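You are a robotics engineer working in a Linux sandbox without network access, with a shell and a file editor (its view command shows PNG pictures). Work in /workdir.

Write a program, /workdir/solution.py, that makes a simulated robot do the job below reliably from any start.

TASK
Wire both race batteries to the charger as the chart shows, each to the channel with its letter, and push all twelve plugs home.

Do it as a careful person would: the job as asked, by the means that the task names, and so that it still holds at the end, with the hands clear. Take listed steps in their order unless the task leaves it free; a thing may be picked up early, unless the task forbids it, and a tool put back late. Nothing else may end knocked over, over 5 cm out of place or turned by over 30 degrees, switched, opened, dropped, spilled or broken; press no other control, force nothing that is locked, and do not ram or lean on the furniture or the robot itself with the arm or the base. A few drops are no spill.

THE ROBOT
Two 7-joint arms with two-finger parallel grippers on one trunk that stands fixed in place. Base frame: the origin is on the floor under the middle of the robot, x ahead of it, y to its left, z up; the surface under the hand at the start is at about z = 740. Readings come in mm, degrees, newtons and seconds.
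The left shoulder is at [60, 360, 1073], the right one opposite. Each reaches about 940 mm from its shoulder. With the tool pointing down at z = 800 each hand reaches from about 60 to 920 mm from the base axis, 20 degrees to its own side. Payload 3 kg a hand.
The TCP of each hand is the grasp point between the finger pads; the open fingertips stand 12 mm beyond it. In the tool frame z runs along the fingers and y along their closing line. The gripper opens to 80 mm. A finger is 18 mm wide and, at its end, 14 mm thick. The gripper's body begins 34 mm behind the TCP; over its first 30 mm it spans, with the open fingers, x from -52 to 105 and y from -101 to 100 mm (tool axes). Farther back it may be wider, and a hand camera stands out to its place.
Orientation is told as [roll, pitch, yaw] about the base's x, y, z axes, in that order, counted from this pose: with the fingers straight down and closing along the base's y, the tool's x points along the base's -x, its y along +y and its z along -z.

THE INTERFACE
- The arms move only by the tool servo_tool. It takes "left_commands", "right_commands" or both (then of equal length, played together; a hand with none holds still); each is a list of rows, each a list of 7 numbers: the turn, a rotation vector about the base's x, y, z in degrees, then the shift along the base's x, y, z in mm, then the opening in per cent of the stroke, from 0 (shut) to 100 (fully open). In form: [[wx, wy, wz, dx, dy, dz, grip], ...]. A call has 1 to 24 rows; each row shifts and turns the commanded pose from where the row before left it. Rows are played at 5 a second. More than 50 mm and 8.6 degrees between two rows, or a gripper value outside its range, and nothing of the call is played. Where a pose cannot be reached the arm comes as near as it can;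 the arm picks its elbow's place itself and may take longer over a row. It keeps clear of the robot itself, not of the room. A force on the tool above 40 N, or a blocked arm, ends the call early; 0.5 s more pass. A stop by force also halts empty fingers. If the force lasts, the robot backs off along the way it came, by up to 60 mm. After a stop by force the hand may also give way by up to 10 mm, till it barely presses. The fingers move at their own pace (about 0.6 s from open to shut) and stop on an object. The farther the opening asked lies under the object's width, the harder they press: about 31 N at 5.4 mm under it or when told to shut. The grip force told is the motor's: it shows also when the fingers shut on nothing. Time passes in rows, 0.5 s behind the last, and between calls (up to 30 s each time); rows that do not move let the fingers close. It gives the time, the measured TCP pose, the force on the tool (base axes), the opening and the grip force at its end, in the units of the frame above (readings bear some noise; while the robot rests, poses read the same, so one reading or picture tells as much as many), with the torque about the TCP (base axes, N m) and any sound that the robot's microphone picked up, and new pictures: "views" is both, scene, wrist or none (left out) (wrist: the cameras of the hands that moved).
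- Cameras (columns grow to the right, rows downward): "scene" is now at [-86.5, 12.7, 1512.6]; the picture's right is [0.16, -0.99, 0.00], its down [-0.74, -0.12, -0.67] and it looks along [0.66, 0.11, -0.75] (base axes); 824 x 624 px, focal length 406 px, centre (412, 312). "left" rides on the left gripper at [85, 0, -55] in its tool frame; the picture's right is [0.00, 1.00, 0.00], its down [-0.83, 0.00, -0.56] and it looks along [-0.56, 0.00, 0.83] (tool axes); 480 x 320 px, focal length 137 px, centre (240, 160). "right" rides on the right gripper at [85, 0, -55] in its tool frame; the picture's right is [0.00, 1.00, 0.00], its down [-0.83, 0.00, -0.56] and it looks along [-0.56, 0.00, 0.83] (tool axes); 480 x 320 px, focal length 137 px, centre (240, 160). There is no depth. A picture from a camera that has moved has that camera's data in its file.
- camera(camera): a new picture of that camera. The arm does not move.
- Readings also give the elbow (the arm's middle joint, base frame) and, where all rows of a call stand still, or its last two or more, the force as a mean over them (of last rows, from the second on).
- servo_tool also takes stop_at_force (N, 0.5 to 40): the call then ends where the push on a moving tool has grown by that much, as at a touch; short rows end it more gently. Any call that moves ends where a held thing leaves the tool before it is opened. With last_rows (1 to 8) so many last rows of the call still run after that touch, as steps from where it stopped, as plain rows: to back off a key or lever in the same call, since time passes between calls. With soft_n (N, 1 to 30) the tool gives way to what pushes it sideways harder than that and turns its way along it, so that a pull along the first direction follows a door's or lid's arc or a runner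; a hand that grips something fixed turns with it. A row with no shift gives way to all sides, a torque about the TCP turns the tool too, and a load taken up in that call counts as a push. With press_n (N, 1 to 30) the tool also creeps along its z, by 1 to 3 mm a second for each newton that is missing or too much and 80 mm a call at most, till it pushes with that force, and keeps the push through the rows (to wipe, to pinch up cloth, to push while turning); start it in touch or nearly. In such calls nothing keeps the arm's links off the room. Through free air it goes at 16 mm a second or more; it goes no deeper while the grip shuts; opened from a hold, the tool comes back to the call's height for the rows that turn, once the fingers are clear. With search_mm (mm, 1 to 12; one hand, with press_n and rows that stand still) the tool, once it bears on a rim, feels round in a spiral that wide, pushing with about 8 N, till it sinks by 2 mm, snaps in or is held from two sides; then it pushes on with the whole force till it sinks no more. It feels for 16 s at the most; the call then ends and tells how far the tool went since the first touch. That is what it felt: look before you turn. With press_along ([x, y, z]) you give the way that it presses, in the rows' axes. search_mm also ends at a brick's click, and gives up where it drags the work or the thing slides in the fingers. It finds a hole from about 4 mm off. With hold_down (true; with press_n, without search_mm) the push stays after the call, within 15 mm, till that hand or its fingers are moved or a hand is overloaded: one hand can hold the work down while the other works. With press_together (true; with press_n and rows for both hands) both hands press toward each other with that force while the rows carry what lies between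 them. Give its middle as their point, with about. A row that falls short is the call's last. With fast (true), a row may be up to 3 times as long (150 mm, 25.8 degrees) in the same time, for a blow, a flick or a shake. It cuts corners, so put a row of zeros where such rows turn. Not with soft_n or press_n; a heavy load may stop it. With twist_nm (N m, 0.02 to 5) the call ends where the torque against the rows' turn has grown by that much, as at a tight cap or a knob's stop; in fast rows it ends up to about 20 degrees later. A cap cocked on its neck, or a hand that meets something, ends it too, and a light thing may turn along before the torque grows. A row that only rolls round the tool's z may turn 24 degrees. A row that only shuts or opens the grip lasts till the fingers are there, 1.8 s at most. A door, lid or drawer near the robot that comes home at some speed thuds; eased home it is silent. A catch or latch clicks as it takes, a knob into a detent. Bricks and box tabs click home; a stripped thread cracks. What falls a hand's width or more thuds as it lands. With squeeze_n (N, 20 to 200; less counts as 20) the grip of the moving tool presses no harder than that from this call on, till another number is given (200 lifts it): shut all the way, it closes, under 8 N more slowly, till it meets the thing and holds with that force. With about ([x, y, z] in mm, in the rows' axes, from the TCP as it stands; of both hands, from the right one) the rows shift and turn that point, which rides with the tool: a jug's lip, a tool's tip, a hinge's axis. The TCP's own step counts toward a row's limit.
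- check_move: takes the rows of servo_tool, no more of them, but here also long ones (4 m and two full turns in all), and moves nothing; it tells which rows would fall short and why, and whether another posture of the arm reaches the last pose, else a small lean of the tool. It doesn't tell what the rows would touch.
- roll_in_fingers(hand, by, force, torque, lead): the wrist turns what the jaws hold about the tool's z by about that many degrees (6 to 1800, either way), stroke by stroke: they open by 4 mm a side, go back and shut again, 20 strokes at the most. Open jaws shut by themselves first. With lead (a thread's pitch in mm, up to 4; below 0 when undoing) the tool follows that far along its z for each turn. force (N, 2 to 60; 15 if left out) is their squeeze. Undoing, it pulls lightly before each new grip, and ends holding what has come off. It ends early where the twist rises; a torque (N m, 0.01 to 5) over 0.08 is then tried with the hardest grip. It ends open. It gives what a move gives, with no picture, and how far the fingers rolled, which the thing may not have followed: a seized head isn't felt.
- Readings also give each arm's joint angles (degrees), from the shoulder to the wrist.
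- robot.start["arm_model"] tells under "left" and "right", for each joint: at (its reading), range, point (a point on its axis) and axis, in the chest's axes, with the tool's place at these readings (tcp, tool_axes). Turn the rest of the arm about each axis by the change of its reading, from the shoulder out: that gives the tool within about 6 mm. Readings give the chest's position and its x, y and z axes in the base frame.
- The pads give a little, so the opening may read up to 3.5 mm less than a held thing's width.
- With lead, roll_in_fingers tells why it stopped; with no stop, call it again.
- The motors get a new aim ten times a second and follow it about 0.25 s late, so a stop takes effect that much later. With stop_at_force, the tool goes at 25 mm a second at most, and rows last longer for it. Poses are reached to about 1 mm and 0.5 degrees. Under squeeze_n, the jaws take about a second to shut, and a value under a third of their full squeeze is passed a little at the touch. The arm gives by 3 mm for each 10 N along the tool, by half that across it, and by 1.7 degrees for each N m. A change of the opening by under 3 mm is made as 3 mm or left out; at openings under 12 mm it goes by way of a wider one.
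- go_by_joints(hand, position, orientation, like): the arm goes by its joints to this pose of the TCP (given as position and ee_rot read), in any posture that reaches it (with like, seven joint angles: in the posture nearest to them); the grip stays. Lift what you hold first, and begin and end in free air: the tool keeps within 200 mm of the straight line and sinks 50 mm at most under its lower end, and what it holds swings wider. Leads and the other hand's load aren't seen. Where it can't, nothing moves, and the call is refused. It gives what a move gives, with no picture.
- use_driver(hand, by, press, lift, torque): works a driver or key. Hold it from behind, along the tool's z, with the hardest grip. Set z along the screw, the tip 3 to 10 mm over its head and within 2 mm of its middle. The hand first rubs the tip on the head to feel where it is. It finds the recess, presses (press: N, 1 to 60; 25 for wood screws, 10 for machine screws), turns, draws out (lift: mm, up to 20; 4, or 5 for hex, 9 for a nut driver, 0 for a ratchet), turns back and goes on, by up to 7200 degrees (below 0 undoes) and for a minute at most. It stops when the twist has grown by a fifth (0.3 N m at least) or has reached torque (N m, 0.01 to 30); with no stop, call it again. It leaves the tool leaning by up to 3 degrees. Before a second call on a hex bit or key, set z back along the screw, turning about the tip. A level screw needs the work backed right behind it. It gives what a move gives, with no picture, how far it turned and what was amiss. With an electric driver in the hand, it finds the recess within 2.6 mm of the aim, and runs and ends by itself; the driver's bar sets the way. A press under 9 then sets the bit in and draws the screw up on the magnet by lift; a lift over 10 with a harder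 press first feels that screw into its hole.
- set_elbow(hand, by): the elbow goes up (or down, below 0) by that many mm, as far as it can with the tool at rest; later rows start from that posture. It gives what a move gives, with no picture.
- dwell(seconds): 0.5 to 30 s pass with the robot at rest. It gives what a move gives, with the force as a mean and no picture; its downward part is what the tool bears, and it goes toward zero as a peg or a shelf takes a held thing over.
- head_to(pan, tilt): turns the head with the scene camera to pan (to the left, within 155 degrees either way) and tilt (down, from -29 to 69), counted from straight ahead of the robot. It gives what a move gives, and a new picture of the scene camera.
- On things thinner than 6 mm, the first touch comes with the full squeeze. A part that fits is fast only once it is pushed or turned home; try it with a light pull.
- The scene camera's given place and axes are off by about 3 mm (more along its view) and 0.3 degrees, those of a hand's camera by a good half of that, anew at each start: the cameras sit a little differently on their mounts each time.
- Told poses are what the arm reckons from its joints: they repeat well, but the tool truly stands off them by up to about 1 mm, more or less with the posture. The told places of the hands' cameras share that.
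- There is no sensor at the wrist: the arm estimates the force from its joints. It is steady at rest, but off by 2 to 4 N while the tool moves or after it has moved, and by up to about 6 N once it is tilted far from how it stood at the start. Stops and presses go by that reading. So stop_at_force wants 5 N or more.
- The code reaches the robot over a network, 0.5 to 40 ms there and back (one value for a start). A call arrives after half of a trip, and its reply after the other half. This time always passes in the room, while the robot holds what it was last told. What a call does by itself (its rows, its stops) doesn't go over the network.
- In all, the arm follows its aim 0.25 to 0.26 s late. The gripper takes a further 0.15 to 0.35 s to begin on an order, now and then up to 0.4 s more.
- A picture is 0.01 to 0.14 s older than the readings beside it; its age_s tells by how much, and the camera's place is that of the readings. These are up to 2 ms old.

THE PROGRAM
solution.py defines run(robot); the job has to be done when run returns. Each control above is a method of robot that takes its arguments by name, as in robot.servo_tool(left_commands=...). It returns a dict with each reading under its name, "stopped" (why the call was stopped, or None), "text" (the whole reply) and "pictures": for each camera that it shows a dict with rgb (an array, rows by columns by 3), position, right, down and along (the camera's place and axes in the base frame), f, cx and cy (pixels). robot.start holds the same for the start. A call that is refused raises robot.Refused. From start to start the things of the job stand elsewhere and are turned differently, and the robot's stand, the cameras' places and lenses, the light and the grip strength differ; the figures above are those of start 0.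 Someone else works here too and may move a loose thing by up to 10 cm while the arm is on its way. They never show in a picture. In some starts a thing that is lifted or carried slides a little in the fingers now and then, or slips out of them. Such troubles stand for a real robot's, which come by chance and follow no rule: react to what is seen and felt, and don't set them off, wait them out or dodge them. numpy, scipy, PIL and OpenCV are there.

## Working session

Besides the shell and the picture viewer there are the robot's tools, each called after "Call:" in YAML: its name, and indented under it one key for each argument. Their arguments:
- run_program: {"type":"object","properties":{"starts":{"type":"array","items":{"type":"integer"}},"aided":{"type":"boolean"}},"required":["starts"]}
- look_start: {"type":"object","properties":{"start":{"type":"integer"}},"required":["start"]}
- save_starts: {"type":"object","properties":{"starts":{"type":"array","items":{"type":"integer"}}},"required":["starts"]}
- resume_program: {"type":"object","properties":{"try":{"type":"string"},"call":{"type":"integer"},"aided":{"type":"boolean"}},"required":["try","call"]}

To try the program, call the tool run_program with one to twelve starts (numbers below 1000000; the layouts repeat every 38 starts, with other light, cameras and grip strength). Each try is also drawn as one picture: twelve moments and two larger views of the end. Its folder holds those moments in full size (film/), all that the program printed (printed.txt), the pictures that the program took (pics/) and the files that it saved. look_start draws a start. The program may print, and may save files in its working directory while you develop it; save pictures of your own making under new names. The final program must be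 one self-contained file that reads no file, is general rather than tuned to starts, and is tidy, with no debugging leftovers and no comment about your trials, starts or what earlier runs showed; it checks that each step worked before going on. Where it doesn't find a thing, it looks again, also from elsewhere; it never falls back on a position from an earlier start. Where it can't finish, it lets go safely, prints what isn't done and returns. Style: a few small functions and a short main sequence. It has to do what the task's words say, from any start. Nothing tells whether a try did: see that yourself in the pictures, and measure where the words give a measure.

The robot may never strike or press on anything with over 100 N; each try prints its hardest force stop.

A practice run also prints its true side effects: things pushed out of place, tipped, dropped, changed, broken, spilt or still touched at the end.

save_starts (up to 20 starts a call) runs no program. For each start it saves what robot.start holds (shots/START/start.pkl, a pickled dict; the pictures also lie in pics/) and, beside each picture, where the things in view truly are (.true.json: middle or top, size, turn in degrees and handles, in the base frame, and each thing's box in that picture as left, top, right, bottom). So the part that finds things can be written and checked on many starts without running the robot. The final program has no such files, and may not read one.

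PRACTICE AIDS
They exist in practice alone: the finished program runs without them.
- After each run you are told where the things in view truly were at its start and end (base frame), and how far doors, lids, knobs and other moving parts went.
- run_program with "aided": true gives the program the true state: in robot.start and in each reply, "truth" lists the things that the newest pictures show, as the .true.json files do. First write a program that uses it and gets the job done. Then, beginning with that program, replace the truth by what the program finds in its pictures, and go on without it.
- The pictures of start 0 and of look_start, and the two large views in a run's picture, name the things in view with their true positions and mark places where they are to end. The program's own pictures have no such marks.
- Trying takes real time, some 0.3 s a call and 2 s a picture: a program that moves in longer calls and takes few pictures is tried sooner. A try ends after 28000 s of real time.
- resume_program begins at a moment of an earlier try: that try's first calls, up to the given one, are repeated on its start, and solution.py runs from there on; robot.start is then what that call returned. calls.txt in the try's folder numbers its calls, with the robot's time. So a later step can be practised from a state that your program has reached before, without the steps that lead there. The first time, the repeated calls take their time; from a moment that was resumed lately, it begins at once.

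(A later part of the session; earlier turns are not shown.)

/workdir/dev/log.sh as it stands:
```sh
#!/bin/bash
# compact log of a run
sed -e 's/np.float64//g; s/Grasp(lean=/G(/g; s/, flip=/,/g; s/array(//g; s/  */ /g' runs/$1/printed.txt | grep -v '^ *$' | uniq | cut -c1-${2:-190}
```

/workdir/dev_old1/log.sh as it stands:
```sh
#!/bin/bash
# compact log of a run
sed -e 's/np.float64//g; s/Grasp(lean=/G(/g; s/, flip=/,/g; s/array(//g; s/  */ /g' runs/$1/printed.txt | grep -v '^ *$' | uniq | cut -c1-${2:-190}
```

Call:
run_program:
  starts: [1,2,3,4,5,6,7,8]
  aided: true

```text
start 1: the program ran to its end; ended at 194 s after 116 calls; force stops 0; side effects: none; picture: runs/017_start1/film.png
truly, at the start (base frame, mm): red lead middle [588.0, 271.0, 752.0]; red plug middle [569.0, 177.0, 754.0], turned -179.0 degrees; red plug middle [611.0, 178.0, 754.0], turned -179.0 degrees; white lead middle [686.0, 272.0, 752.0]; white plug middle [667.0, 181.0, 754.0], turned -179.0 degrees; white plug middle [709.0, 182.0, 754.0], turned -179.0 degrees; black lead middle [784.0, 274.0, 752.0]; black plug middle [765.0, 180.0, 754.0], turned -179.0 degrees; black plug middle [807.0, 180.0, 754.0], turned -179.0 degrees; black lead middle [597.0, -345.0, 752.0]; black plug middle [574.0, -252.0, 754.0], turned 1.0 degrees; black plug middle [616.0, -251.0, 754.0], turned 1.0 degrees; red lead middle [695.0, -344.0, 752.0]; red plug middle [672.0, -251.0, 754.0], turned 1.0 degrees; red plug middle [714.0, -250.0, 754.0], turned 1.0 degrees; white lead middle [792.0, -343.0, 752.0]
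truly, at the end (base frame, mm): red lead middle [608.0, 10.0, 779.0]; red plug middle [597.0, 59.0, 784.0], turned 91.0 degrees; red plug middle [631.0, 109.0, 755.0], turned 180.0 degrees; white lead middle [591.0, -22.0, 773.0]; white plug middle [598.0, 27.0, 787.0], turned 1.0 degrees; white plug middle [681.0, 11.0, 755.0], turned 36.0 degrees; black lead middle [645.0, 78.0, 789.0]; black plug middle [599.0, -5.0, 786.0], turned 123.0 degrees; black plug middle [772.0, 127.0, 756.0], turned -73.0 degrees; black lead middle [597.0, -345.0, 752.0]; black plug middle [574.0, -252.0, 754.0], turned 1.0 degrees; black plug middle [616.0, -251.0, 754.0], turned 1.0 degrees; red lead middle [695.0, -344.0, 752.0]; red plug middle [672.0, -251.0, 754.0], turned 1.0 degrees; red plug middle [714.0, -250.0, 754.0], turned 1.0 degrees; white lead middle [792.0, -343.0, 752.0]
 0.2 -0.9  1.2] [-3.3  3.4 35.4] 11.2
   short [569.4 -22.8 854.3  30.7 -50.5] [568.8 -22.  840.4] 0.7 clock: 150.7 | left_position: [568.8, -22.0, 840.4] | left_ee_ro
black plug of A: the left hand was stopped on its way
  see#10 157.5 r 0.67 (-52 144 6) h90 p0 e(0 -2 -0) | b 0.55 (89 162 5) h17 p-0 e(-0 -0 -1)
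plan ('charger', 'A', 'red') None None
  see#11 161.9 r 0.67 (-52 143 6) h90 p0 e(-0 -2 -0) | b 0.56 (89 162 5) h17 p0 e(-0 -0 -1)
  see#12 168.5 r 0.82 (-52 144 5) h90 p0 e(0 -1 -0) | b 0.54 (90 162 5) h17 p0 e(1 0 -1)
  see#13 174.7 r 0.48 (-53 141 6) h89 p0 e(-1 -5 -0) | b 0.58 (89 161 5) h17 p0 e(0 -1 -1)
  see#14 181.0 r 0.94 (-52 143 6) h90 p0 e(1 -2 -0) | b 0.50 (88 161 5) h17 p0 e(-0 -0 -1) | w 0.64 (-3 45 5) h34 p-0 e(-0 -1 -0)
plan ('charger', 'A', 'white') None None
  see#15 188.6 r 0.66 (-52 142 6) h91 p0 e(-0 -3 -0) | b 0.55 (89 161 5) h17 p0 e(-0 -1 -1)
plan ('charger', 'A', 'black') None None
home: 3 [('A', 'A', 'black'), ('A', 'A', 'red'), ('A', 'A', 'white')]

start 2: the program ran to its end; ended at 430 s after 287 calls; force stops 1, the hardest at 41 N; side effects: none; picture: runs/017_start2/film.png
truly, at the start (base frame, mm): red lead middle [589.0, 257.0, 752.0]; red plug middle [568.0, 163.0, 754.0], turned 180.0 degrees; red plug middle [610.0, 163.0, 754.0], turned 180.0 degrees; white lead middle [687.0, 257.0, 752.0]; white plug middle [666.0, 166.0, 754.0], turned 180.0 degrees; white plug middle [708.0, 166.0, 754.0], turned 180.0 degrees; black lead middle [785.0, 256.0, 752.0]; black plug middle [764.0, 163.0, 754.0], turned 180.0 degrees; black plug middle [806.0, 163.0, 754.0], turned 180.0 degrees; black lead middle [588.0, -360.0, 752.0]; black plug middle [567.0, -266.0, 754.0], turned 0.0 degrees; black plug middle [609.0, -266.0, 754.0], turned 0.0 degrees; red lead middle [686.0, -360.0, 752.0]; red plug middle [665.0, -266.0, 754.0], turned 0.0 degrees; red plug middle [707.0, -266.0, 754.0], turned 0.0 degrees; white lead middle [784.0, -360.0, 752.0]
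truly, at the end (base frame, mm): red lead middle [563.0, 178.0, 753.0]; red plug middle [619.0, 212.0, 758.0], turned 85.0 degrees; red plug middle [674.0, 185.0, 755.0], turned 101.0 degrees; white lead middle [652.0, 123.0, 754.0]; white plug middle [729.0, 131.0, 756.0], turned 49.0 degrees; white plug middle [746.0, 105.0, 755.0], turned 93.0 degrees; black lead middle [821.0, 240.0, 752.0]; black plug middle [799.0, 146.0, 754.0], turned 180.0 degrees; black plug middle [842.0, 146.0, 754.0], turned 179.0 degrees; black lead middle [622.0, -364.0, 752.0]; black plug middle [622.0, -271.0, 754.0], turned -11.0 degrees; black plug middle [649.0, -273.0, 754.0], turned -4.0 degrees; red lead middle [721.0, -373.0, 752.0]; red plug middle [699.0, -281.0, 754.0], turned 1.0 degrees; red plug middle [739.0, -278.0, 754.0], turned -2.0 degrees; white lead middle [821.0, -376.0, 752.0]
.1]
   pushed 397.2 False [ 9.2 -0.1 -0.1] [-1.3 -1.   1.3] 12.2
   pushed 398.6 False [18.9  0.6 -0.4] [-1.1 -1.5  1.4] 12.2
   pushed 400.1 False [26.9  0.2 -0.4] [-11.1   0.5   3.6] 12.2
red plug of A: the plug did not click home
  see#26 412.9 r 1.22 (-9 237 6) h12 p0 e(-2 0 -0) | r 0.99 (-65 265 6) h-21 p0 e(-3 2 -3) | b 0.86 (117 199 5) h-90 p-0 e(-1 1 1) | b 0.48 (-43 136 5) h-171 p-0 e(-162 -61 1) | b 0.65 (-18 75 6) h-85 p-0 e(-136 -123 1) | b 0.52 (-18 96 5) h-87 p0 e(-137 -101 1) | w 0.85 (65 158 5) h2 p0 e(-0 1 -0) | w 0.89 (47 184 5) h-37 p0 e(-0 1 -1)
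plan ('A', 'A', 'black') None None
  see#27 424.4 r 1.21 (-9 237 6) h11 p0 e(-2 0 -0) | r 0.99 (-65 265 6) h-21 p0 e(-3 2 -3) | b 0.85 (117 200 5) h-90 p-0 e(-1 1 1) | b 0.64 (-19 75 6) h-87 p-0 e(-137 -123 1) | b 0.51 (-44 137 5) h-171 p0 e(-162 -61 1) | b 0.56 (-18 91 6) h-88 p0 e(-137 -106 1) | w 0.83 (65 158 5) h3 p-0 e(-0 1 -0) | w 0.88 (47 184 5) h-38 p-0 e(-1 1 -1)
plan ('charger', 'A', 'black') None None
home: 0 []

start 3: the program ran to its end; ended at 225 s after 150 calls; force stops 2, the hardest at 40 N; side effects: none; picture: runs/017_start3/film.png
truly, at the start (base frame, mm): red lead middle [614.0, 287.0, 752.0]; red plug middle [593.0, 193.0, 754.0], turned -180.0 degrees; red plug middle [635.0, 193.0, 754.0], turned -180.0 degrees; white lead middle [712.0, 287.0, 752.0]; white plug middle [691.0, 196.0, 754.0], turned -180.0 degrees; white plug middle [733.0, 196.0, 754.0], turned -180.0 degrees; black lead middle [810.0, 287.0, 752.0]; black plug middle [789.0, 193.0, 754.0], turned -180.0 degrees; black plug middle [831.0, 193.0, 754.0], turned -180.0 degrees; black lead middle [615.0, -330.0, 752.0]; black plug middle [594.0, -236.0, 754.0], turned 0.0 degrees; black plug middle [636.0, -236.0, 754.0], turned 0.0 degrees; red lead middle [713.0, -330.0, 752.0]; red plug middle [692.0, -236.0, 754.0], turned 0.0 degrees; red plug middle [734.0, -236.0, 754.0], turned 0.0 degrees; white lead middle [811.0, -329.0, 752.0]
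truly, at the end (base frame, mm): red lead middle [747.0, 175.0, 795.0]; red plug middle [685.0, 164.0, 784.0], turned 127.0 degrees; red plug middle [681.0, 241.0, 757.0], turned -106.0 degrees; white lead middle [773.0, 187.0, 781.0]; white plug middle [702.0, 138.0, 787.0], turned 31.0 degrees; white plug middle [778.0, 120.0, 756.0], turned 138.0 degrees; black lead middle [759.0, 218.0, 759.0]; black plug middle [799.0, 165.0, 763.0], turned -169.0 degrees; black plug middle [811.0, 130.0, 754.0], turned -151.0 degrees; black lead middle [615.0, -330.0, 752.0]; black plug middle [594.0, -236.0, 754.0], turned 0.0 degrees; black plug middle [636.0, -236.0, 754.0], turned 0.0 degrees; red lead middle [713.0, -330.0, 752.0]; red plug middle [692.0, -236.0, 754.0], turned 0.0 degrees; red plug middle [734.0, -236.0, 754.0], turned 0.0 degrees; white lead middle [811.0, -329.0, 752.0]
5.5,  60. , -20. ]))
take 209.7 Grasp(lean=20, flip=False) [803.5 163.1 758.6] -73 35 [0.6 0.1]
  see#18 209.7 b 0.06 (96 184 9) h-73 p35 e(4 -2 -4)
black plug of A: the plug is not where it was seen
  see#19 214.0 r 0.90 (-25 262 5) h167 p0 e(2 1 -2) | b 0.57 (98 184 6) h-79 p0 e(7 -2 -8) | w 0.76 (72 141 5) h-135 p0 e(2 0 -1)
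   unreachable left hand would fall short: row 8, 9, 10 (row 8: the arm is stretched; short by 22.0 mm and 41.0 degrees; another posture of the arm reaches the last 
   unreachable left hand would fall short: row 3, 7, 8, 9, 10, 11, 12 (row 3: the arm is stretched; short by 26.0 mm and 48.0 degrees; another posture of the arm rea
plan ('charger', 'A', 'black') None (Grasp(lean=20, flip=False), array([739.2, 184.8, 765.5,  60. , -20. ]))
take 220.2 Grasp(lean=20, flip=False) [801.9 162.2 758. ] -71 26 [0.7 0.2]
  see#20 220.2 b 0.19 (94 183 8) h-71 p26 e(3 -3 -5)
black plug of A: the plug is not where it was seen
home: 2 [('A', 'A', 'red'), ('A', 'A', 'white')]

start 4: the program ran to its end; ended at 186 s after 123 calls; force stops 0; side effects: none; picture: runs/017_start4/film.png
truly, at the start (base frame, mm): red lead middle [649.0, 338.0, 752.0]; red plug middle [630.0, 244.0, 754.0], turned -179.0 degrees; red plug middle [672.0, 245.0, 754.0], turned -179.0 degrees; white lead middle [747.0, 340.0, 752.0]; white plug middle [728.0, 249.0, 754.0], turned -179.0 degrees; white plug middle [770.0, 250.0, 754.0], turned -179.0 degrees; black lead middle [845.0, 342.0, 752.0]; black plug middle [826.0, 248.0, 754.0], turned -179.0 degrees; black plug middle [868.0, 249.0, 754.0], turned -179.0 degrees; black lead middle [661.0, -278.0, 752.0]; black plug middle [638.0, -185.0, 754.0], turned 1.0 degrees; black plug middle [680.0, -184.0, 754.0], turned 1.0 degrees; red lead middle [759.0, -276.0, 752.0]; red plug middle [736.0, -183.0, 754.0], turned 1.0 degrees; red plug middle [778.0, -182.0, 754.0], turned 1.0 degrees; white lead middle [857.0, -274.0, 752.0]
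truly, at the end (base frame, mm): red lead middle [623.0, 226.0, 780.0]; red plug middle [659.0, 127.0, 784.0], turned 95.0 degrees; red plug middle [614.0, 372.0, 756.0], turned -13.0 degrees; white lead middle [729.0, 113.0, 833.0]; white plug middle [660.0, 94.0, 787.0], turned 1.0 degrees; white plug middle [772.0, 176.0, 763.0], turned 84.0 degrees; black lead middle [703.0, 147.0, 777.0]; black plug middle [660.0, 63.0, 784.0], turned 123.0 degrees; black plug middle [830.0, 186.0, 754.0], turned -79.0 degrees; black lead middle [661.0, -278.0, 752.0]; black plug middle [638.0, -185.0, 754.0], turned 1.0 degrees; black plug middle [680.0, -184.0, 754.0], turned 1.0 degrees; red lead middle [759.0, -276.0, 752.0]; red plug middle [736.0, -183.0, 754.0], turned 1.0 degrees; red plug middle [778.0, -182.0, 754.0], turned 1.0 degrees; white lead middle [857.0, -274.0, 752.0]
.5 [-1.1  0.1  5.5] [-1.6 -0.7  2.9]
   pushed 147.2 True [-1.1  0.2  0.6] [-2.8  1.2  6.6] 11.0
  see#14 157.0 r 0.99 (-32 171 5) h175 p0 e(0 -1 -3) | w 0.56 (32 137 5) h78 p0 e(1 -5 -7)
plan ('charger', 'A', 'red') (Grasp(lean=0, flip=False), array([763.1, 123.3, 788.8,   0.9,   0. ])) None
take 164.5 Grasp(lean=0, flip=False) [710.8 200.4 754.6] -175 28 [ 0.9 -0.2]
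  see#15 164.5 r -0.17 (-34 170 5) h-175 p28 e(5 3 -2)
red plug of A: the plug is not where it was seen
  see#16 170.9 r 0.99 (-32 170 5) h175 p0 e(1 -1 -3) | w 0.65 (32 139 5) h77 p0 e(2 -4 -7)
plan ('charger', 'A', 'red') (Grasp(lean=0, flip=False), array([763.1, 123.3, 788.8,   0.9,   0. ])) None
take 178.3 Grasp(lean=0, flip=False) [710.7 199.6 754.8] -174 29 [ 0.9 -0.1]
  see#17 178.3 r -0.14 (-34 169 6) h-174 p29 e(5 4 -2)
red plug of A: the plug is not where it was seen
  ! left 185.1 heard thud stopped None [536.1 408.7 951.1] [-1.7 -0.4  1.1]
home: 3 [('A', 'A', 'black'), ('A', 'A', 'red'), ('A', 'A', 'white')]

start 5: the program ran to its end; ended at 135 s after 90 calls; force stops 0; side effects: none; picture: runs/017_start5/film.png
truly, at the start (base frame, mm): red lead middle [650.0, 284.0, 752.0]; red plug middle [629.0, 191.0, 754.0], turned -180.0 degrees; red plug middle [671.0, 191.0, 754.0], turned 180.0 degrees; white lead middle [748.0, 284.0, 752.0]; white plug middle [727.0, 194.0, 754.0], turned -180.0 degrees; white plug middle [769.0, 194.0, 754.0], turned 180.0 degrees; black lead middle [846.0, 284.0, 752.0]; black plug middle [825.0, 190.0, 754.0], turned -180.0 degrees; black plug middle [867.0, 190.0, 754.0], turned 180.0 degrees; black lead middle [651.0, -332.0, 752.0]; black plug middle [629.0, -238.0, 754.0], turned 0.0 degrees; black plug middle [671.0, -239.0, 754.0], turned 0.0 degrees; red lead middle [748.0, -332.0, 752.0]; red plug middle [727.0, -239.0, 754.0], turned 0.0 degrees; red plug middle [769.0, -239.0, 754.0], turned 0.0 degrees; white lead middle [846.0, -332.0, 752.0]
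truly, at the end (base frame, mm): red lead middle [650.0, 284.0, 752.0]; red plug middle [629.0, 191.0, 754.0], turned -180.0 degrees; red plug middle [671.0, 191.0, 754.0], turned 180.0 degrees; white lead middle [748.0, 284.0, 752.0]; white plug middle [727.0, 194.0, 754.0], turned -180.0 degrees; white plug middle [769.0, 194.0, 754.0], turned 180.0 degrees; black lead middle [846.0, 284.0, 752.0]; black plug middle [825.0, 190.0, 754.0], turned -180.0 degrees; black plug middle [867.0, 190.0, 754.0], turned 180.0 degrees; black lead middle [651.0, -332.0, 752.0]; black plug middle [629.0, -238.0, 754.0], turned 0.0 degrees; black plug middle [671.0, -238.0, 754.0], turned 0.0 degrees; red lead middle [655.0, -157.0, 773.0]; red plug middle [657.0, -91.0, 784.0], turned 61.0 degrees; red plug middle [767.0, -204.0, 755.0], turned -102.0 degrees; white lead middle [622.0, -133.0, 790.0]
5  854.7   90.1   20. ] [ 688.4 -177.4  855.6] 105.6 clock: 118.7 | left_position: [520.2, 430.7, 959.9] | left_ee_ro
red plug of B: the right hand was stopped on its way
   short [ 742.5 -193.5  854.7   90.1   20. ] [ 688.1 -178.   854.8] 104.5 clock: 121.6 | left_position: [520.2, 430.5, 959.9] | left_ee_ro
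black plug of B: the right hand was stopped on its way
   short [ 742.5 -193.5  854.7   90.1   20. ] [ 687.5 -178.2  855.4] 103.6 clock: 124.4 | left_position: [520.1, 430.6, 960.0] | left_ee_ro
black plug of B: the right hand was stopped on its way
   short [ 742.5 -193.5  854.7   90.1   20. ] [ 687.6 -178.7  855.4] 100.5 clock: 127.4 | left_position: [520.2, 430.7, 959.9] | left_ee_ro
white plug of B: the right hand was stopped on its way
   short [ 742.5 -193.5  854.7   90.1   20. ] [ 687.6 -179.8  855.7] 96.9 clock: 130.4 | left_position: [520.1, 430.7, 959.8] | left_ee_ro
white plug of B: the right hand was stopped on its way
home: 2 [('B', 'B', 'red'), ('B', 'B', 'white')]

start 6: the program ran to its end; ended at 285 s after 179 calls; force stops 0; side effects: none; picture: runs/017_start6/film.png
truly, at the start (base frame, mm): red lead middle [590.0, 355.0, 752.0]; red plug middle [571.0, 261.0, 754.0], turned -179.0 degrees; red plug middle [613.0, 262.0, 754.0], turned -179.0 degrees; white lead middle [688.0, 357.0, 752.0]; white plug middle [669.0, 266.0, 754.0], turned -179.0 degrees; white plug middle [711.0, 267.0, 754.0], turned -179.0 degrees; black lead middle [786.0, 359.0, 752.0]; black plug middle [767.0, 265.0, 754.0], turned -179.0 degrees; black plug middle [809.0, 265.0, 754.0], turned -179.0 degrees; black lead middle [601.0, -261.0, 752.0]; black plug middle [578.0, -168.0, 754.0], turned 1.0 degrees; black plug middle [620.0, -167.0, 754.0], turned 1.0 degrees; red lead middle [699.0, -259.0, 752.0]; red plug middle [676.0, -166.0, 754.0], turned 1.0 degrees; red plug middle [718.0, -165.0, 754.0], turned 1.0 degrees; white lead middle [797.0, -257.0, 752.0]
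truly, at the end (base frame, mm): red lead middle [604.0, 351.0, 752.0]; red plug middle [588.0, 257.0, 754.0], turned -177.0 degrees; red plug middle [630.0, 259.0, 754.0], turned -177.0 degrees; white lead middle [702.0, 356.0, 752.0]; white plug middle [687.0, 265.0, 754.0], turned -176.0 degrees; white plug middle [729.0, 267.0, 754.0], turned -176.0 degrees; black lead middle [800.0, 361.0, 752.0]; black plug middle [785.0, 266.0, 754.0], turned -176.0 degrees; black plug middle [827.0, 268.0, 754.0], turned -176.0 degrees; black lead middle [660.0, -206.0, 752.0]; black plug middle [600.0, -176.0, 756.0], turned 8.0 degrees; black plug middle [586.0, -131.0, 755.0], turned 68.0 degrees; red lead middle [631.0, -89.0, 773.0]; red plug middle [632.0, -24.0, 784.0], turned 64.0 degrees; red plug middle [745.0, -124.0, 755.0], turned -96.0 degrees; white lead middle [589.0, -55.0, 789.0]
4,   0.8, -50. ])) None
take 241.0 Grasp(lean=40, flip=True) [ 607.7 -177.   755.8] 87 1 [0.9 0.9]
  see#16 241.0 b 0.91 (-83 -225 7) h87 p1 e(-0 -0 1)
   gripped 245.2 11.1 [ 0.1 -0.2 -0.6]
  see#17 251.7 
   entered 255.2 depth 14.5 [ 0.  -0.1 -0.5] [ 1.6 -2.2  1.1]
   pushed 255.9 False [ 0.1 -0.5 -8.8] [ 0.2 -1.   1.3] 11.1
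   pushed 257.4 False [  0.2  -0.4 -11.7] [ 0.8 -1.9 19.2] 11.1
   pushed 258.8 False [  0.4  -0.1 -16.7] [-0.8 -3.6 33.1] 11.1
   short [592.7 -84.5 798.7   0.8 -50.8] [591.7 -84.8 785.1] 1.2 clock: 261.1 | left_position: [520.2, 430.2, 960.2] | left_ee_ro
black plug of B: the right hand was stopped on its way
  see#18 278.9 r 0.89 (54 -173 6) h-5 p-0 e(-2 1 -0) | b 1.02 (-91 -224 6) h99 p0 e(-1 -0 -1) | b 0.76 (-103 -178 6) h159 p-0 e(1 1 -0) | b 0.68 (-44 -155 6) h170 p-0 e(59 24 -0) | w 0.88 (-43 -98 6) h98 p-0 e(-42 -315 1) | w 0.87 (-36 -175 6) h-26 p0 e(-33 -391 1)
plan ('charger', 'B', 'black') None None
home: 2 [('B', 'B', 'red'), ('B', 'B', 'white')]

start 7: the program crashed; ended at 270 s after 186 calls; force stops 0; side effects: duo plus lead b is still touched; picture: runs/017_start7/film.png
truly, at the start (base frame, mm): red lead middle [598.0, 373.0, 752.0]; red plug middle [578.0, 279.0, 754.0], turned 180.0 degrees; red plug middle [620.0, 279.0, 754.0], turned 180.0 degrees; white lead middle [697.0, 373.0, 752.0]; white plug middle [676.0, 282.0, 754.0], turned 180.0 degrees; white plug middle [718.0, 282.0, 754.0], turned 180.0 degrees; black lead middle [794.0, 372.0, 752.0]; black plug middle [774.0, 279.0, 754.0], turned 180.0 degrees; black plug middle [816.0, 279.0, 754.0], turned 180.0 degrees; black lead middle [598.0, -244.0, 752.0]; black plug middle [577.0, -150.0, 754.0], turned 0.0 degrees; black plug middle [619.0, -150.0, 754.0], turned 0.0 degrees; red lead middle [696.0, -244.0, 752.0]; red plug middle [675.0, -150.0, 754.0], turned 0.0 degrees; red plug middle [717.0, -150.0, 754.0], turned 0.0 degrees; white lead middle [794.0, -244.0, 752.0]
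truly, at the end (base frame, mm): red lead middle [621.0, 371.0, 752.0]; red plug middle [603.0, 277.0, 754.0], turned -178.0 degrees; red plug middle [645.0, 278.0, 754.0], turned -179.0 degrees; white lead middle [719.0, 373.0, 752.0]; white plug middle [702.0, 282.0, 754.0], turned -178.0 degrees; white plug middle [744.0, 283.0, 754.0], turned -178.0 degrees; black lead middle [817.0, 376.0, 752.0]; black plug middle [800.0, 282.0, 754.0], turned -178.0 degrees; black plug middle [842.0, 283.0, 754.0], turned -178.0 degrees; black lead middle [490.0, -383.0, 892.0]; black plug middle [504.0, -460.0, 877.0], turned 105.0 degrees; black plug middle [518.0, -335.0, 784.0], turned 98.0 degrees; red lead middle [514.0, -365.0, 877.0]; red plug middle [490.0, -406.0, 911.0], turned 95.0 degrees; red plug middle [499.0, -365.0, 730.0], turned 81.0 degrees; white lead middle [484.0, -444.0, 881.0]
n=0, flip=False) [ 635.1 -111.2  757.4] -94 9 [0.8 0.4]
  see#15 204.2 b 0.42 (-55 -175 8) h-94 p9 e(0 1 -2)
   gripped 208.7 12.5 [ 0.1  0.1 -0.5]
black plug of B: the fingers hold no plug (gap 12.9 mm)
  see#16 219.1 w 0.80 (1 -101 6) h-1 p-0 e(-2 -319 1)
plan ('charger', 'B', 'white') (Grasp(lean=10, flip=True), array([705.2, -28. , 790.3, 179.9,  10. ])) None
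take 225.7 Grasp(lean=10, flip=True) [691.5 -42.3 762. ] 13 20 [0.8 0.6]
  see#17 225.7 w 0.63 (2 -106 13) h13 p20 e(-1 -324 8)
   gripped 230.6 10.6 [0.3 0.4 3.9]
  see#18 234.1 
   entered 238.0 depth 8.9 [ 0.9 -0.6 -1.1] [-2.   1.3 -0.8]
   pushed 238.8 False [ 8.6 -0.1 -0.6] [-0.4  0.7 -0.6] 10.6
   pushed 240.2 False [14.3 -0.3 -1.3] [-14.2  -0.6   1.4] 10.6
   pushed 241.7 False [25.8  0.2 -1.3] [-12.5  -1.5  -0.9] 10.6
white plug of B: the plug did not click home
  see#19 255.8 w 0.59 (-41 -86 5) h-177 p0 e(-52 -303 1) | w 0.43 (22 -94 5) h-17 p0 e(11 -311 1)
plan ('charger', 'B', 'white') (Grasp(lean=0, flip=True), array([707.2, -28. , 789. , 179.9,   0. ])) None
take 262.9 Grasp(lean=0, flip=True) [652.2 -29.5 765.8] 167 18 [0.6 0.6]
  see#20 262.9 w 0.58 (-38 -94 17) h167 p18 e(-50 -312 12)
   short [647.1 -31.  778.5 -13.2 -17.7] [653.4 -28.5 793. ] 0.2 clock: 265.4 | left_position: [519.9, 429.8, 960.0] | left_ee_ro
white plug of B: the right hand was stopped on its way
   short [ 520. -430.  960.   30.    0.] [ 514.2 -432.1  944.5] 0.5 clock: 269.6 | left_position: [520.5, 429.4, 959.7] | left_ee_ro
Traceback (most recent call last):
  File "solution.py", line 957, in run
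    _run(Spy(robot))
    ~~~~^^^^^^^^^^^^
  File "solution.py", line 908, in run
    park(hand)
    ~~~~^^^^^^
  File "solution.py", line 714, in park
    hand.travel(np.array([520.0, 430.0 * hand.sign, TABLE_HEIGHT + 220, -30.0 * hand.sign, 0]), TABLE_HEIGHT + 160)
    ~~~~~~~~~~~^^^^^^^^^^^^^^^^^^^^^^^^^^^^^^^^^^^^^^^^^^^^^^^^^^^^^^^^^^^^^^^^^^^^^^^^^^^^^^^^^^^^^^^^^^^^^^^^^^^^
  File "solution.py", line 587, in travel
    self.move(*self.route(self.aim, pose, height), pace=pace)
    ~~~~~~~~~^^^^^^^^^^^^^^^^^^^^^^^^^^^^^^^^^^^^^^^^^^^^^^^^
  File "solution.py", line 559, in move
    raise Trouble(f"the {self.side} hand was stopped on its way")
<run_path>.Trouble: the right hand was stopped on its way

start 8: the program ran to its end; ended at 186 s after 120 calls; force stops 0; side effects: none; picture: runs/017_start8/film.png
truly, at the start (base frame, mm): red lead middle [595.0, 294.0, 752.0]; red plug middle [574.0, 200.0, 754.0], turned 179.0 degrees; red plug middle [616.0, 200.0, 754.0], turned 179.0 degrees; white lead middle [693.0, 293.0, 752.0]; white plug middle [672.0, 202.0, 754.0], turned 179.0 degrees; white plug middle [714.0, 202.0, 754.0], turned 179.0 degrees; black lead middle [791.0, 292.0, 752.0]; black plug middle [770.0, 198.0, 754.0], turned 179.0 degrees; black plug middle [812.0, 198.0, 754.0], turned 179.0 degrees; black lead middle [590.0, -323.0, 752.0]; black plug middle [569.0, -229.0, 754.0], turned -1.0 degrees; black plug middle [612.0, -229.0, 754.0], turned -1.0 degrees; red lead middle [688.0, -324.0, 752.0]; red plug middle [667.0, -230.0, 754.0], turned -1.0 degrees; red plug middle [709.0, -230.0, 754.0], turned -1.0 degrees; white lead middle [786.0, -324.0, 752.0]
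truly, at the end (base frame, mm): red lead middle [595.0, 294.0, 752.0]; red plug middle [574.0, 200.0, 754.0], turned 179.0 degrees; red plug middle [616.0, 200.0, 754.0], turned 179.0 degrees; white lead middle [693.0, 293.0, 752.0]; white plug middle [672.0, 202.0, 754.0], turned 179.0 degrees; white plug middle [714.0, 202.0, 754.0], turned 179.0 degrees; black lead middle [791.0, 292.0, 752.0]; black plug middle [770.0, 198.0, 754.0], turned 179.0 degrees; black plug middle [812.0, 198.0, 754.0], turned 179.0 degrees; black lead middle [558.0, -238.0, 783.0]; black plug middle [598.0, -148.0, 785.0], turned 84.0 degrees; black plug middle [530.0, -380.0, 756.0], turned -172.0 degrees; red lead middle [658.0, -54.0, 809.0]; red plug middle [598.0, -83.0, 784.0], turned 89.0 degrees; red plug middle [702.0, -140.0, 756.0], turned 115.0 degrees; white lead middle [560.0, -122.0, 790.0]
12.8 [ 0.1  0.3 -0.5]
white plug of B: the fingers hold no plug (gap 12.8 mm)
  see#12 149.0 r 0.82 (20 -124 5) h-66 p0 e(-1 2 -1) | b 0.94 (-71 -215 6) h91 p0 e(0 -1 1) | b 0.73 (-113 -215 5) h90 p0 e(0 -1 1) | w 0.90 (-39 -176 6) h-34 p0 e(-29 -393 1)
plan ('B', 'B', 'black') (Grasp(lean=25, flip=False), array([ 586.3, -146.9,  791.9,  179.4,   65. ])) None
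take 155.1 Grasp(lean=25, flip=False) [ 568.8 -230.1  753.9] 90 -1 [0.7 0.8]
  see#13 155.1 b 0.82 (-113 -215 5) h90 p-1 e(-0 -1 -0)
   gripped 160.2 11.3 [-0.4  0.   0.9]
  see#14 166.8 
   entered 170.2 depth 7.2 [ 0.4 -0.   6.8] [-1.5  1.   1.3]
   pushed 170.9 False [0.3 0.6 5.1] [-2.2 -0.5 15.7] 11.2
  see#15 180.2 r 0.79 (21 -124 5) h-67 p0 e(-0 2 -1) | b 0.82 (-47 -178 5) h-169 p1 e(0 1 -3) | w 0.51 (-35 -161 5) h-23 p-0 e(-24 -379 1)
plan ('charger', 'B', 'black') None None
  ! right 186.0 heard thud stopped None [ 519.6 -430.6  955.1] [-0.3  0.1  0.1]
home: 3 [('B', 'B', 'black'), ('B', 'B', 'red'), ('B', 'B', 'white')]
```

```bash
cd /workdir; for s in 1 2 4; do echo == $s; dev/log.sh 017_start$s 175 | grep -v "^ see#[0-9]* [0-9.]* *$" | head -48; done
```

```text
== 1
options {'A': 'bw br bb cr cw cb', 'flip': True}
survey 22.5 {'A': 14, 'B': 6, 'charger': 13} [ 0.9 0.8 -0.4 -0. 0. 0.1] {'A': ([597.9, 27.3, 774.3], (0.8)), 'B': ([600.1, -136.6, 774.3], (0.5)), 'charger': ([715.5, -35.0, 7
 see#1 25.6 r 0.88 (-113 215 5) h-90 p-0 e(0 2 1) | r 0.97 (-71 215 5) h-90 p-0 e(0 1 1) | b 0.76 (124 215 5) h-89 p0 e(-0 1 1) | b 0.78 (82 215 5) h-89 p-0 e(-0 1 1) | w 1.00
plan ('A', 'A', 'white') (G(45,True), [597.7, 37.9, 793.6, -89.2, -45. ])) None
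take 36.1 G(45,True) [667.2 182.1 759.8] -89 6 [1. 1.1]
 see#2 36.1 w 1.15 (-15 218 10) h-89 p6 e(0 1 6)
 gripped 40.3 10.8 [-0.1 0.5 -0.4]
 entered 52.2 depth -0.8 [-0. 0.3 8.8] [-0.1 -1.3 3.6]
 entered 53.5 depth -0.5 [-0. 0.4 8.5] [0.3 1.3 2.9]
 ! left 68.7 heard None stopped stopped in row 3 (left hand): it sank and bears again, or is held from two sides; the commanded pose is now th [596.7 42. 796.4] [ 0.7 -2.3 3.3
 searched 68.7 depth 5.2 [-1. 4.1 2.8] [-0.8 -0.9 2.9]
 pushed 69.4 True [-0.2 4.5 -2.2] [-0.7 0.9 9.2] 10.8
 see#4 78.4 r 0.94 (-72 215 5) h-89 p-0 e(-0 1 1) | r 0.88 (-114 216 5) h-90 p-0 e(-0 2 1) | b 0.77 (124 215 5) h-88 p0 e(-0 1 1) | b 0.80 (82 216 5) h-89 p0 e(-0 1 1) | w 0.9
plan ('A', 'A', 'red') (G(40,True), [586.8, 59.2, 793.4, 0.8, -50. ])) None
take 88.7 G(40,True) [569.4 178.6 755.6] -90 0 [0.9 1.2]
 see#5 88.7 r 1.22 (-113 216 6) h-90 p0 e(0 2 2)
 gripped 93.3 11.2 [ 0.3 0.1 -0.2]
 entered 103.4 depth 6.5 [-0.2 0.3 7.5] [ 1.6 -0.3 1.3]
 pushed 104.1 False [-0.1 -0.4 6.1] [-0.7 1.7 18. ] 11.2
 pushed 105.5 True [-0.2 -0.2 -0.3] [-1.5 1.1 25. ] 11.2
 short [563.5 58.6 854.3 1. -50.4] [563.8 58.7 843.2] 0.7 clock: 109.5 | left_position: [563.8, 58.7, 843.2] | left_ee_rot
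red plug of A: the left hand was stopped on its way
 see#7 116.1 b 0.80 (124 216 5) h-89 p-0 e(-0 1 1) | b 0.84 (82 216 5) h-89 p0 e(-0 1 1) | w 0.98 (41 152 5) h112 p0 e(3 -4 -9)
plan ('A', 'A', 'black') (G(40,True), [589.1, -10.1, 793.4, 30.8, -50. ])) None
take 127.9 G(40,True) [765.3 180.6 753.4] -89 1 [0.8 1.1]
 see#8 127.9 b 1.05 (83 216 4) h-89 p1 e(0 1 -1)
 gripped 132.5 11.2 [-0.4 -0.3 -0.2]
 entered 143.4 depth 8.1 [-0.2 0. 5.9] [-0.2 -0.5 2. ]
 pushed 144.2 False [-0.3 -0.3 2.5] [-2.5 2.7 11.1] 11.2
 pushed 145.6 False [ 0.2 -0.9 1.2] [-3.3 3.4 35.4] 11.2
 short [569.4 -22.8 854.3 30.7 -50.5] [568.8 -22. 840.4] 0.7 clock: 150.7 | left_position: [568.8, -22.0, 840.4] | left_ee_ro
black plug of A: the left hand was stopped on its way
 see#10 157.5 r 0.67 (-52 144 6) h90 p0 e(0 -2 -0) | b 0.55 (89 162 5) h17 p-0 e(-0 -0 -1)
plan ('charger', 'A', 'red') None None
 see#11 161.9 r 0.67 (-52 143 6) h90 p0 e(-0 -2 -0) | b 0.56 (89 162 5) h17 p0 e(-0 -0 -1)
 see#12 168.5 r 0.82 (-52 144 5) h90 p0 e(0 -1 -0) | b 0.54 (90 162 5) h17 p0 e(1 0 -1)
 see#13 174.7 r 0.48 (-53 141 6) h89 p0 e(-1 -5 -0) | b 0.58 (89 161 5) h17 p0 e(0 -1 -1)
 see#14 181.0 r 0.94 (-52 143 6) h90 p0 e(1 -2 -0) | b 0.50 (88 161 5) h17 p0 e(-0 -0 -1) | w 0.64 (-3 45 5) h34 p-0 e(-0 -1 -0)
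plan ('charger', 'A', 'white') None None
 see#15 188.6 r 0.66 (-52 142 6) h91 p0 e(-0 -3 -0) | b 0.55 (89 161 5) h17 p0 e(-0 -1 -1)
plan ('charger', 'A', 'black') None None
home: 3 [('A', 'A', 'black'), ('A', 'A', 'red'), ('A', 'A', 'white')]
== 2
options {'A': 'bw cw br cr bb cb', 'flip': True}
survey 23.1 {'A': 14, 'B': 6, 'charger': 13} [-2.1 0.2 0.8 -0.1 0.1 -0. ] {'A': ([594.3, 13.1, 774.4], (-0.1)), 'B': ([594.1, -151.6, 774.4], (-0.5)), 'charger': ([710.9, -51.
 see#1 26.2 r 0.96 (-72 216 5) h-90 p0 e(-0 1 1) | r 0.91 (-114 215 5) h-90 p-0 e(-1 1 1) | b 0.86 (124 216 5) h-90 p0 e(-0 0 1) | b 0.93 (82 216 5) h-90 p0 e(-0 0 1) | w 0.98
plan ('A', 'A', 'white') (G(45,True), [594.3, 23.6, 793.7, -90.1, -45. ])) None
take 36.5 G(45,True) [665.7 166.6 756.1] -90 6 [1. 1.1]
 see#2 36.5 w 1.14 (-16 218 7) h-90 p6 e(-0 1 2)
 gripped 40.4 10.8 [-0.1 -0.6 0.4]
 entered 52.8 depth 2.5 [0.6 0.5 5.5] [ 0.4 1. -1. ]
 entered 54.0 depth 2.5 [0.6 0.5 5.5] [0.1 1.2 0.1]
 short [594.9 24.1 799.2 -90. -45.1] [596.3 21. 798.1] 1.9 clock: 71.2 | left_position: [596.3, 21.0, 798.1] | left_ee_rot:
 searched 71.2 depth 3.6 [ 2. -2.6 4.4] [0.8 5.8 5.9]
 pushed 71.9 False [ 1.3 -4.3 3.7] [-4.8 6.5 24.3] 11.2
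 ! left 73.5 heard None stopped stopped in row 1 (left hand): the force on the tool passed its limit at 41 N (the readings are from after the [595.7 16.6 795.4] [-5.8 1.6 5. ]
 pushed 73.5 False [ 1.4 -7. 1.7] [-4. 2.1 3.4] 10.8
 short [595.6 16.6 784.4 -92.1 -46.5] [595.3 17. 794.7] 0.6 clock: 75.0 | left_position: [595.3, 17.0, 794.7] | left_ee_rot:
 pushed 75.0 False [ 1. -6.6 1. ] [-7.2 2.1 28.7] 11.2
 short [595.3 17. 810.7 -92.5 -46.7] [596.9 17.6 798.2] 0.7 clock: 77.0 | left_position: [596.9, 17.6, 798.2] | left_ee_rot:
white plug of A: the left hand was stopped on its way
 see#4 96.6 r 0.97 (-72 216 6) h-91 p-0 e(-0 1 1) | r 0.92 (-114 215 6) h-90 p-0 e(-0 1 1) | b 0.90 (124 216 5) h-90 p-0 e(-0 0 1) | b 0.90 (83 215 6) h-90 p-0 e(-0 0 1) | w 0
plan ('A', 'A', 'white') (G(45,True), [594.3, 23.6, 793.7, -90.1, -45. ])) None
take 106.4 G(45,True) [654.1 140.8 755.1] -105 3 [0.9 1.1]
 see#5 106.4 w 1.08 (-27 192 6) h-105 p3 e(-1 1 0)
 gripped 110.5 11.2 [ 0.2 -0.1 -0.5]
 entered 122.7 depth 0.6 [ 0.5 -0.4 7.4] [-1.2 1.8 3. ]
 entered 123.8 depth 0.5 [ 0.7 -0.5 7.5] [ 0.5 -1. 1.4]
 ! left 132.0 heard None stopped stopped in row 3 (left hand): it sank and bears again, or is held from two sides; the commanded pose is now th [593.3 21.1 799.4] [-0.3 0.4 -0
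 searched 132.0 depth 2.3 [-1. -2.5 5.7] [1. 0.2 0.1]
 entered 140.1 depth 0.2 [0.8 0. 7.8] [1.5 1.4 1.2]
 entered 141.3 depth 0.2 [ 0.8 -0.1 7.8] [1.9 1.2 0.6]
 short [584.6 13. 801.5 -0. -45.2] [583.2 1.1 800.8] 1.5 clock: 154.8 | left_position: [583.2, 1.1, 800.8] | left_ee_rot:
 searched 154.8 depth 0.9 [ -0.6 -12. 7.1] [4.7 3.1 7.2]
white plug of A: the plug did not click home
 see#8 172.7 r 0.96 (-72 215 5) h-90 p-0 e(-0 1 1) | r 0.89 (-114 215 5) h-91 p0 e(-1 1 1) | b 0.87 (124 216 5) h-89 p-0 e(-1 0 1) | b 0.90 (82 216 5) h-90 p0 e(-1 1 1) | w 0.
plan ('charger', 'A', 'white') (G(0,False), [697.4, -23.2, 789.1, -0.1, 0. ])) None
take 178.3 G(0,False) [649. 130.6 754.1] -98 1 [0.9 0.8]
 see#9 178.3 w 0.83 (-32 182 5) h-98 p1 e(-1 1 -1)
 gripped 182.9 11.2 [0. 0.2 0.3]
 entered 192.2 depth 8.3 [ 0.3 -0.4 0. ] [-1.2 -3.9 0.9]
 pushed 192.9 False [ 8.2 -1.4 -0.2] [-4.4 -4.6 2.5] 11.2
 pushed 194.3 False [17.7 -2.4 -0.7] [-2.8 -5.9 2.2] 11.2
 pushed 195.7 False [27.6 -3.2 -0.1] [-5.8 -6.5 3.1] 11.2
white plug of A: the plug did not click home
 see#11 209.2 r 0.88 (-42 200 5) h-91 p0 e(-0 1 1) | r 0.56 (-83 202 6) h-90 p-0 e(-1 2 1) | b 0.83 (112 202 5) h-90 p-0 e(-1 2 1) | b 0.55 (-44 137 5) h-179 p0 e(-158 -63 1) 
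plan ('charger', 'A', 'white') (G(0,False), [697.4, -23.2, 789.1, -0.1, 0. ])) None
take 215.4 G(0,False) [678.5 137.3 756.4] -65 0 [0.8 0.8]
 see#12 215.4 w 0.84 (-3 189 7) h-65 p0 e(-1 1 -1)
 gripped 220.0 12.2 [-0.1 0.1 -0.1]
 entered 228.6 depth 9.8 [ 1.9 0.4 -0.2] [-0.1 0.9 0.2]
== 4
options {'A': 'bb cb bw cw br cr', 'flip': False}
survey 24.1 {'A': 15, 'B': 5, 'charger': 13} [-0.4 1.2 1.6 0.1 0. 0. ] {'A': ([660.2, 93.4, 774.1], (1.0)), 'B': ([663.2, -70.8, 774.1], (0.8)), 'charger': ([778.1, 31.5, 781.
 see#1 27.1 r 0.91 (-113 216 6) h-89 p-0 e(1 0 1) | r 0.97 (-71 216 5) h-90 p-0 e(1 0 1) | b 0.84 (124 216 6) h-89 p0 e(0 -1 1) | b 0.87 (82 216 5) h-88 p0 e(0 -0 1) | w 0.94 
plan ('A', 'A', 'black') (G(25,False), [ 651.9, 56. , 791.9, -149. , 65. ])) None
take 33.3 G(25,False) [826.6 247.6 754. ] -89 0 [0.9 0.8]
 see#2 33.3 b 0.81 (83 216 5) h-89 p0 e(1 -0 0)
 gripped 37.6 11.0 [ 0.8 0.5 -0. ]
 entered 47.2 depth 9.4 [0.3 0.8 4.6] [-0.5 0.1 3.3]
 pushed 47.9 True [0.2 0.7 0. ] [0.3 0.2 7.4] 11.0
 see#4 56.8 r 0.91 (-113 216 5) h-89 p-0 e(1 1 1) | r 0.98 (-72 216 5) h-89 p0 e(0 0 1) | b 0.63 (89 161 5) h17 p0 e(-0 -1 -1) | w 0.96 (26 218 5) h-89 p0 e(0 -1 1) | w 0.98 (
plan ('charger', 'A', 'black') None None
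 see#5 60.7 r 0.91 (-113 216 6) h-89 p-0 e(1 1 1) | r 0.98 (-71 216 6) h-89 p-0 e(1 0 1) | b 0.62 (89 162 5) h17 p0 e(-0 -1 -1) | w 0.95 (26 218 5) h-89 p0 e(0 -1 1) | w 0.99 
plan ('A', 'A', 'white') (G(45,True), [660.1, 103.9, 793.5, -89. , -45. ])) None
take 71.0 G(45,True) [728.3 248.6 755.1] -89 6 [1. 1.1]
 see#6 71.0 w 1.10 (-16 218 6) h-89 p6 e(0 -0 1)
 gripped 75.1 11.0 [-0.2 -0.9 -0.8]
 entered 87.8 depth 4.4 [-0.2 -0.5 3.6] [-0.5 -0.1 2.3]
 pushed 88.6 True [ 0.1 -0.1 -0.7] [-2.2 -1.8 9.1] 11.0
 see#8 96.8 r 0.99 (-71 216 6) h-89 p0 e(1 0 1) | r 0.88 (-113 216 5) h-89 p-0 e(1 0 1) | b 0.82 (89 160 5) h14 p-0 e(-0 -1 1) | w 0.93 (37 146 6) h118 p0 e(3 -6 -11)
plan ('charger', 'A', 'white') (G(0,False), [764.1, 59.3, 788.8, 0.9, 0. ])) None
take 107.6 G(0,False) [781.6 176.2 752.9] 116 43 [ 0.9 -0. ]
 see#9 107.6 w -0.01 (37 145 4) h116 p43 e(-13 -9 -13)
white plug of A: the plug is not where it was seen
 see#10 117.8 r 0.92 (-113 216 6) h-89 p-0 e(1 1 1) | r 0.96 (-71 216 6) h-89 p-0 e(1 0 1) | b 0.82 (88 157 5) h16 p0 e(-0 -1 1) | w 0.89 (24 144 5) h48 p-0 e(0 -6 -8)
plan ('charger', 'A', 'white') None None
 see#11 122.0 r 0.92 (-113 216 6) h-89 p-0 e(1 0 1) | r 0.96 (-71 216 5) h-89 p-0 e(1 0 1) | b 0.81 (88 157 5) h16 p0 e(0 -1 1) | w 0.90 (24 144 5) h48 p0 e(0 -6 -8)
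plan ('A', 'A', 'red') (G(25,False), [ 649.3, 125.2, 791.9, -179. , 65. ])) None
take 128.1 G(25,False) [630.4 244.4 753.8] -89 -1 [0.9 0.8]
 see#12 128.1 r 0.84 (-114 216 5) h-89 p-1 e(0 0 -0)
 gripped 132.8 11.0 [-0.2 0.3 -0.4]
 entered 142.1 depth 0.6 [-0.3 -0.2 13.4] [-0.7 1.7 1.2]
 entered 143.2 depth 0.5 [-0.4 -1. 13.5] [-0.7 1.1 1.5]
 ! left 146.5 heard None stopped stopped in row 3 (left hand): it sank and bears again, or is held from two sides; the commanded pose is now th [648.2 125.3 797.4] [-0.8 -2.7 
 searched 146.5 depth 8.5 [-1.1 0.1 5.5] [-1.6 -0.7 2.9]
 pushed 147.2 True [-1.1 0.2 0.6] [-2.8 1.2 6.6] 11.0
 see#14 157.0 r 0.99 (-32 171 5) h175 p0 e(0 -1 -3) | w 0.56 (32 137 5) h78 p0 e(1 -5 -7)
plan ('charger', 'A', 'red') (G(0,False), [763.1, 123.3, 788.8, 0.9, 0. ])) None
take 164.5 G(0,False) [710.8 200.4 754.6] -175 28 [ 0.9 -0.2]
 see#15 164.5 r -0.17 (-34 170 5) h-175 p28 e(5 3 -2)
red plug of A: the plug is not where it was seen
 see#16 170.9 r 0.99 (-32 170 5) h175 p0 e(1 -1 -3) | w 0.65 (32 139 5) h77 p0 e(2 -4 -7)
plan ('charger', 'A', 'red') (G(0,False), [763.1, 123.3, 788.8, 0.9, 0. ])) None
take 178.3 G(0,False) [710.7 199.6 754.8] -174 29 [ 0.9 -0.1]
 see#17 178.3 r -0.14 (-34 169 6) h-174 p29 e(5 4 -2)
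red plug of A: the plug is not where it was seen
 ! left 185.1 heard thud stopped None [536.1 408.7 951.1] [-1.7 -0.4 1.1]
home: 3 [('A', 'A', 'black'), ('A', 'A', 'red'), ('A', 'A', 'white')]
```

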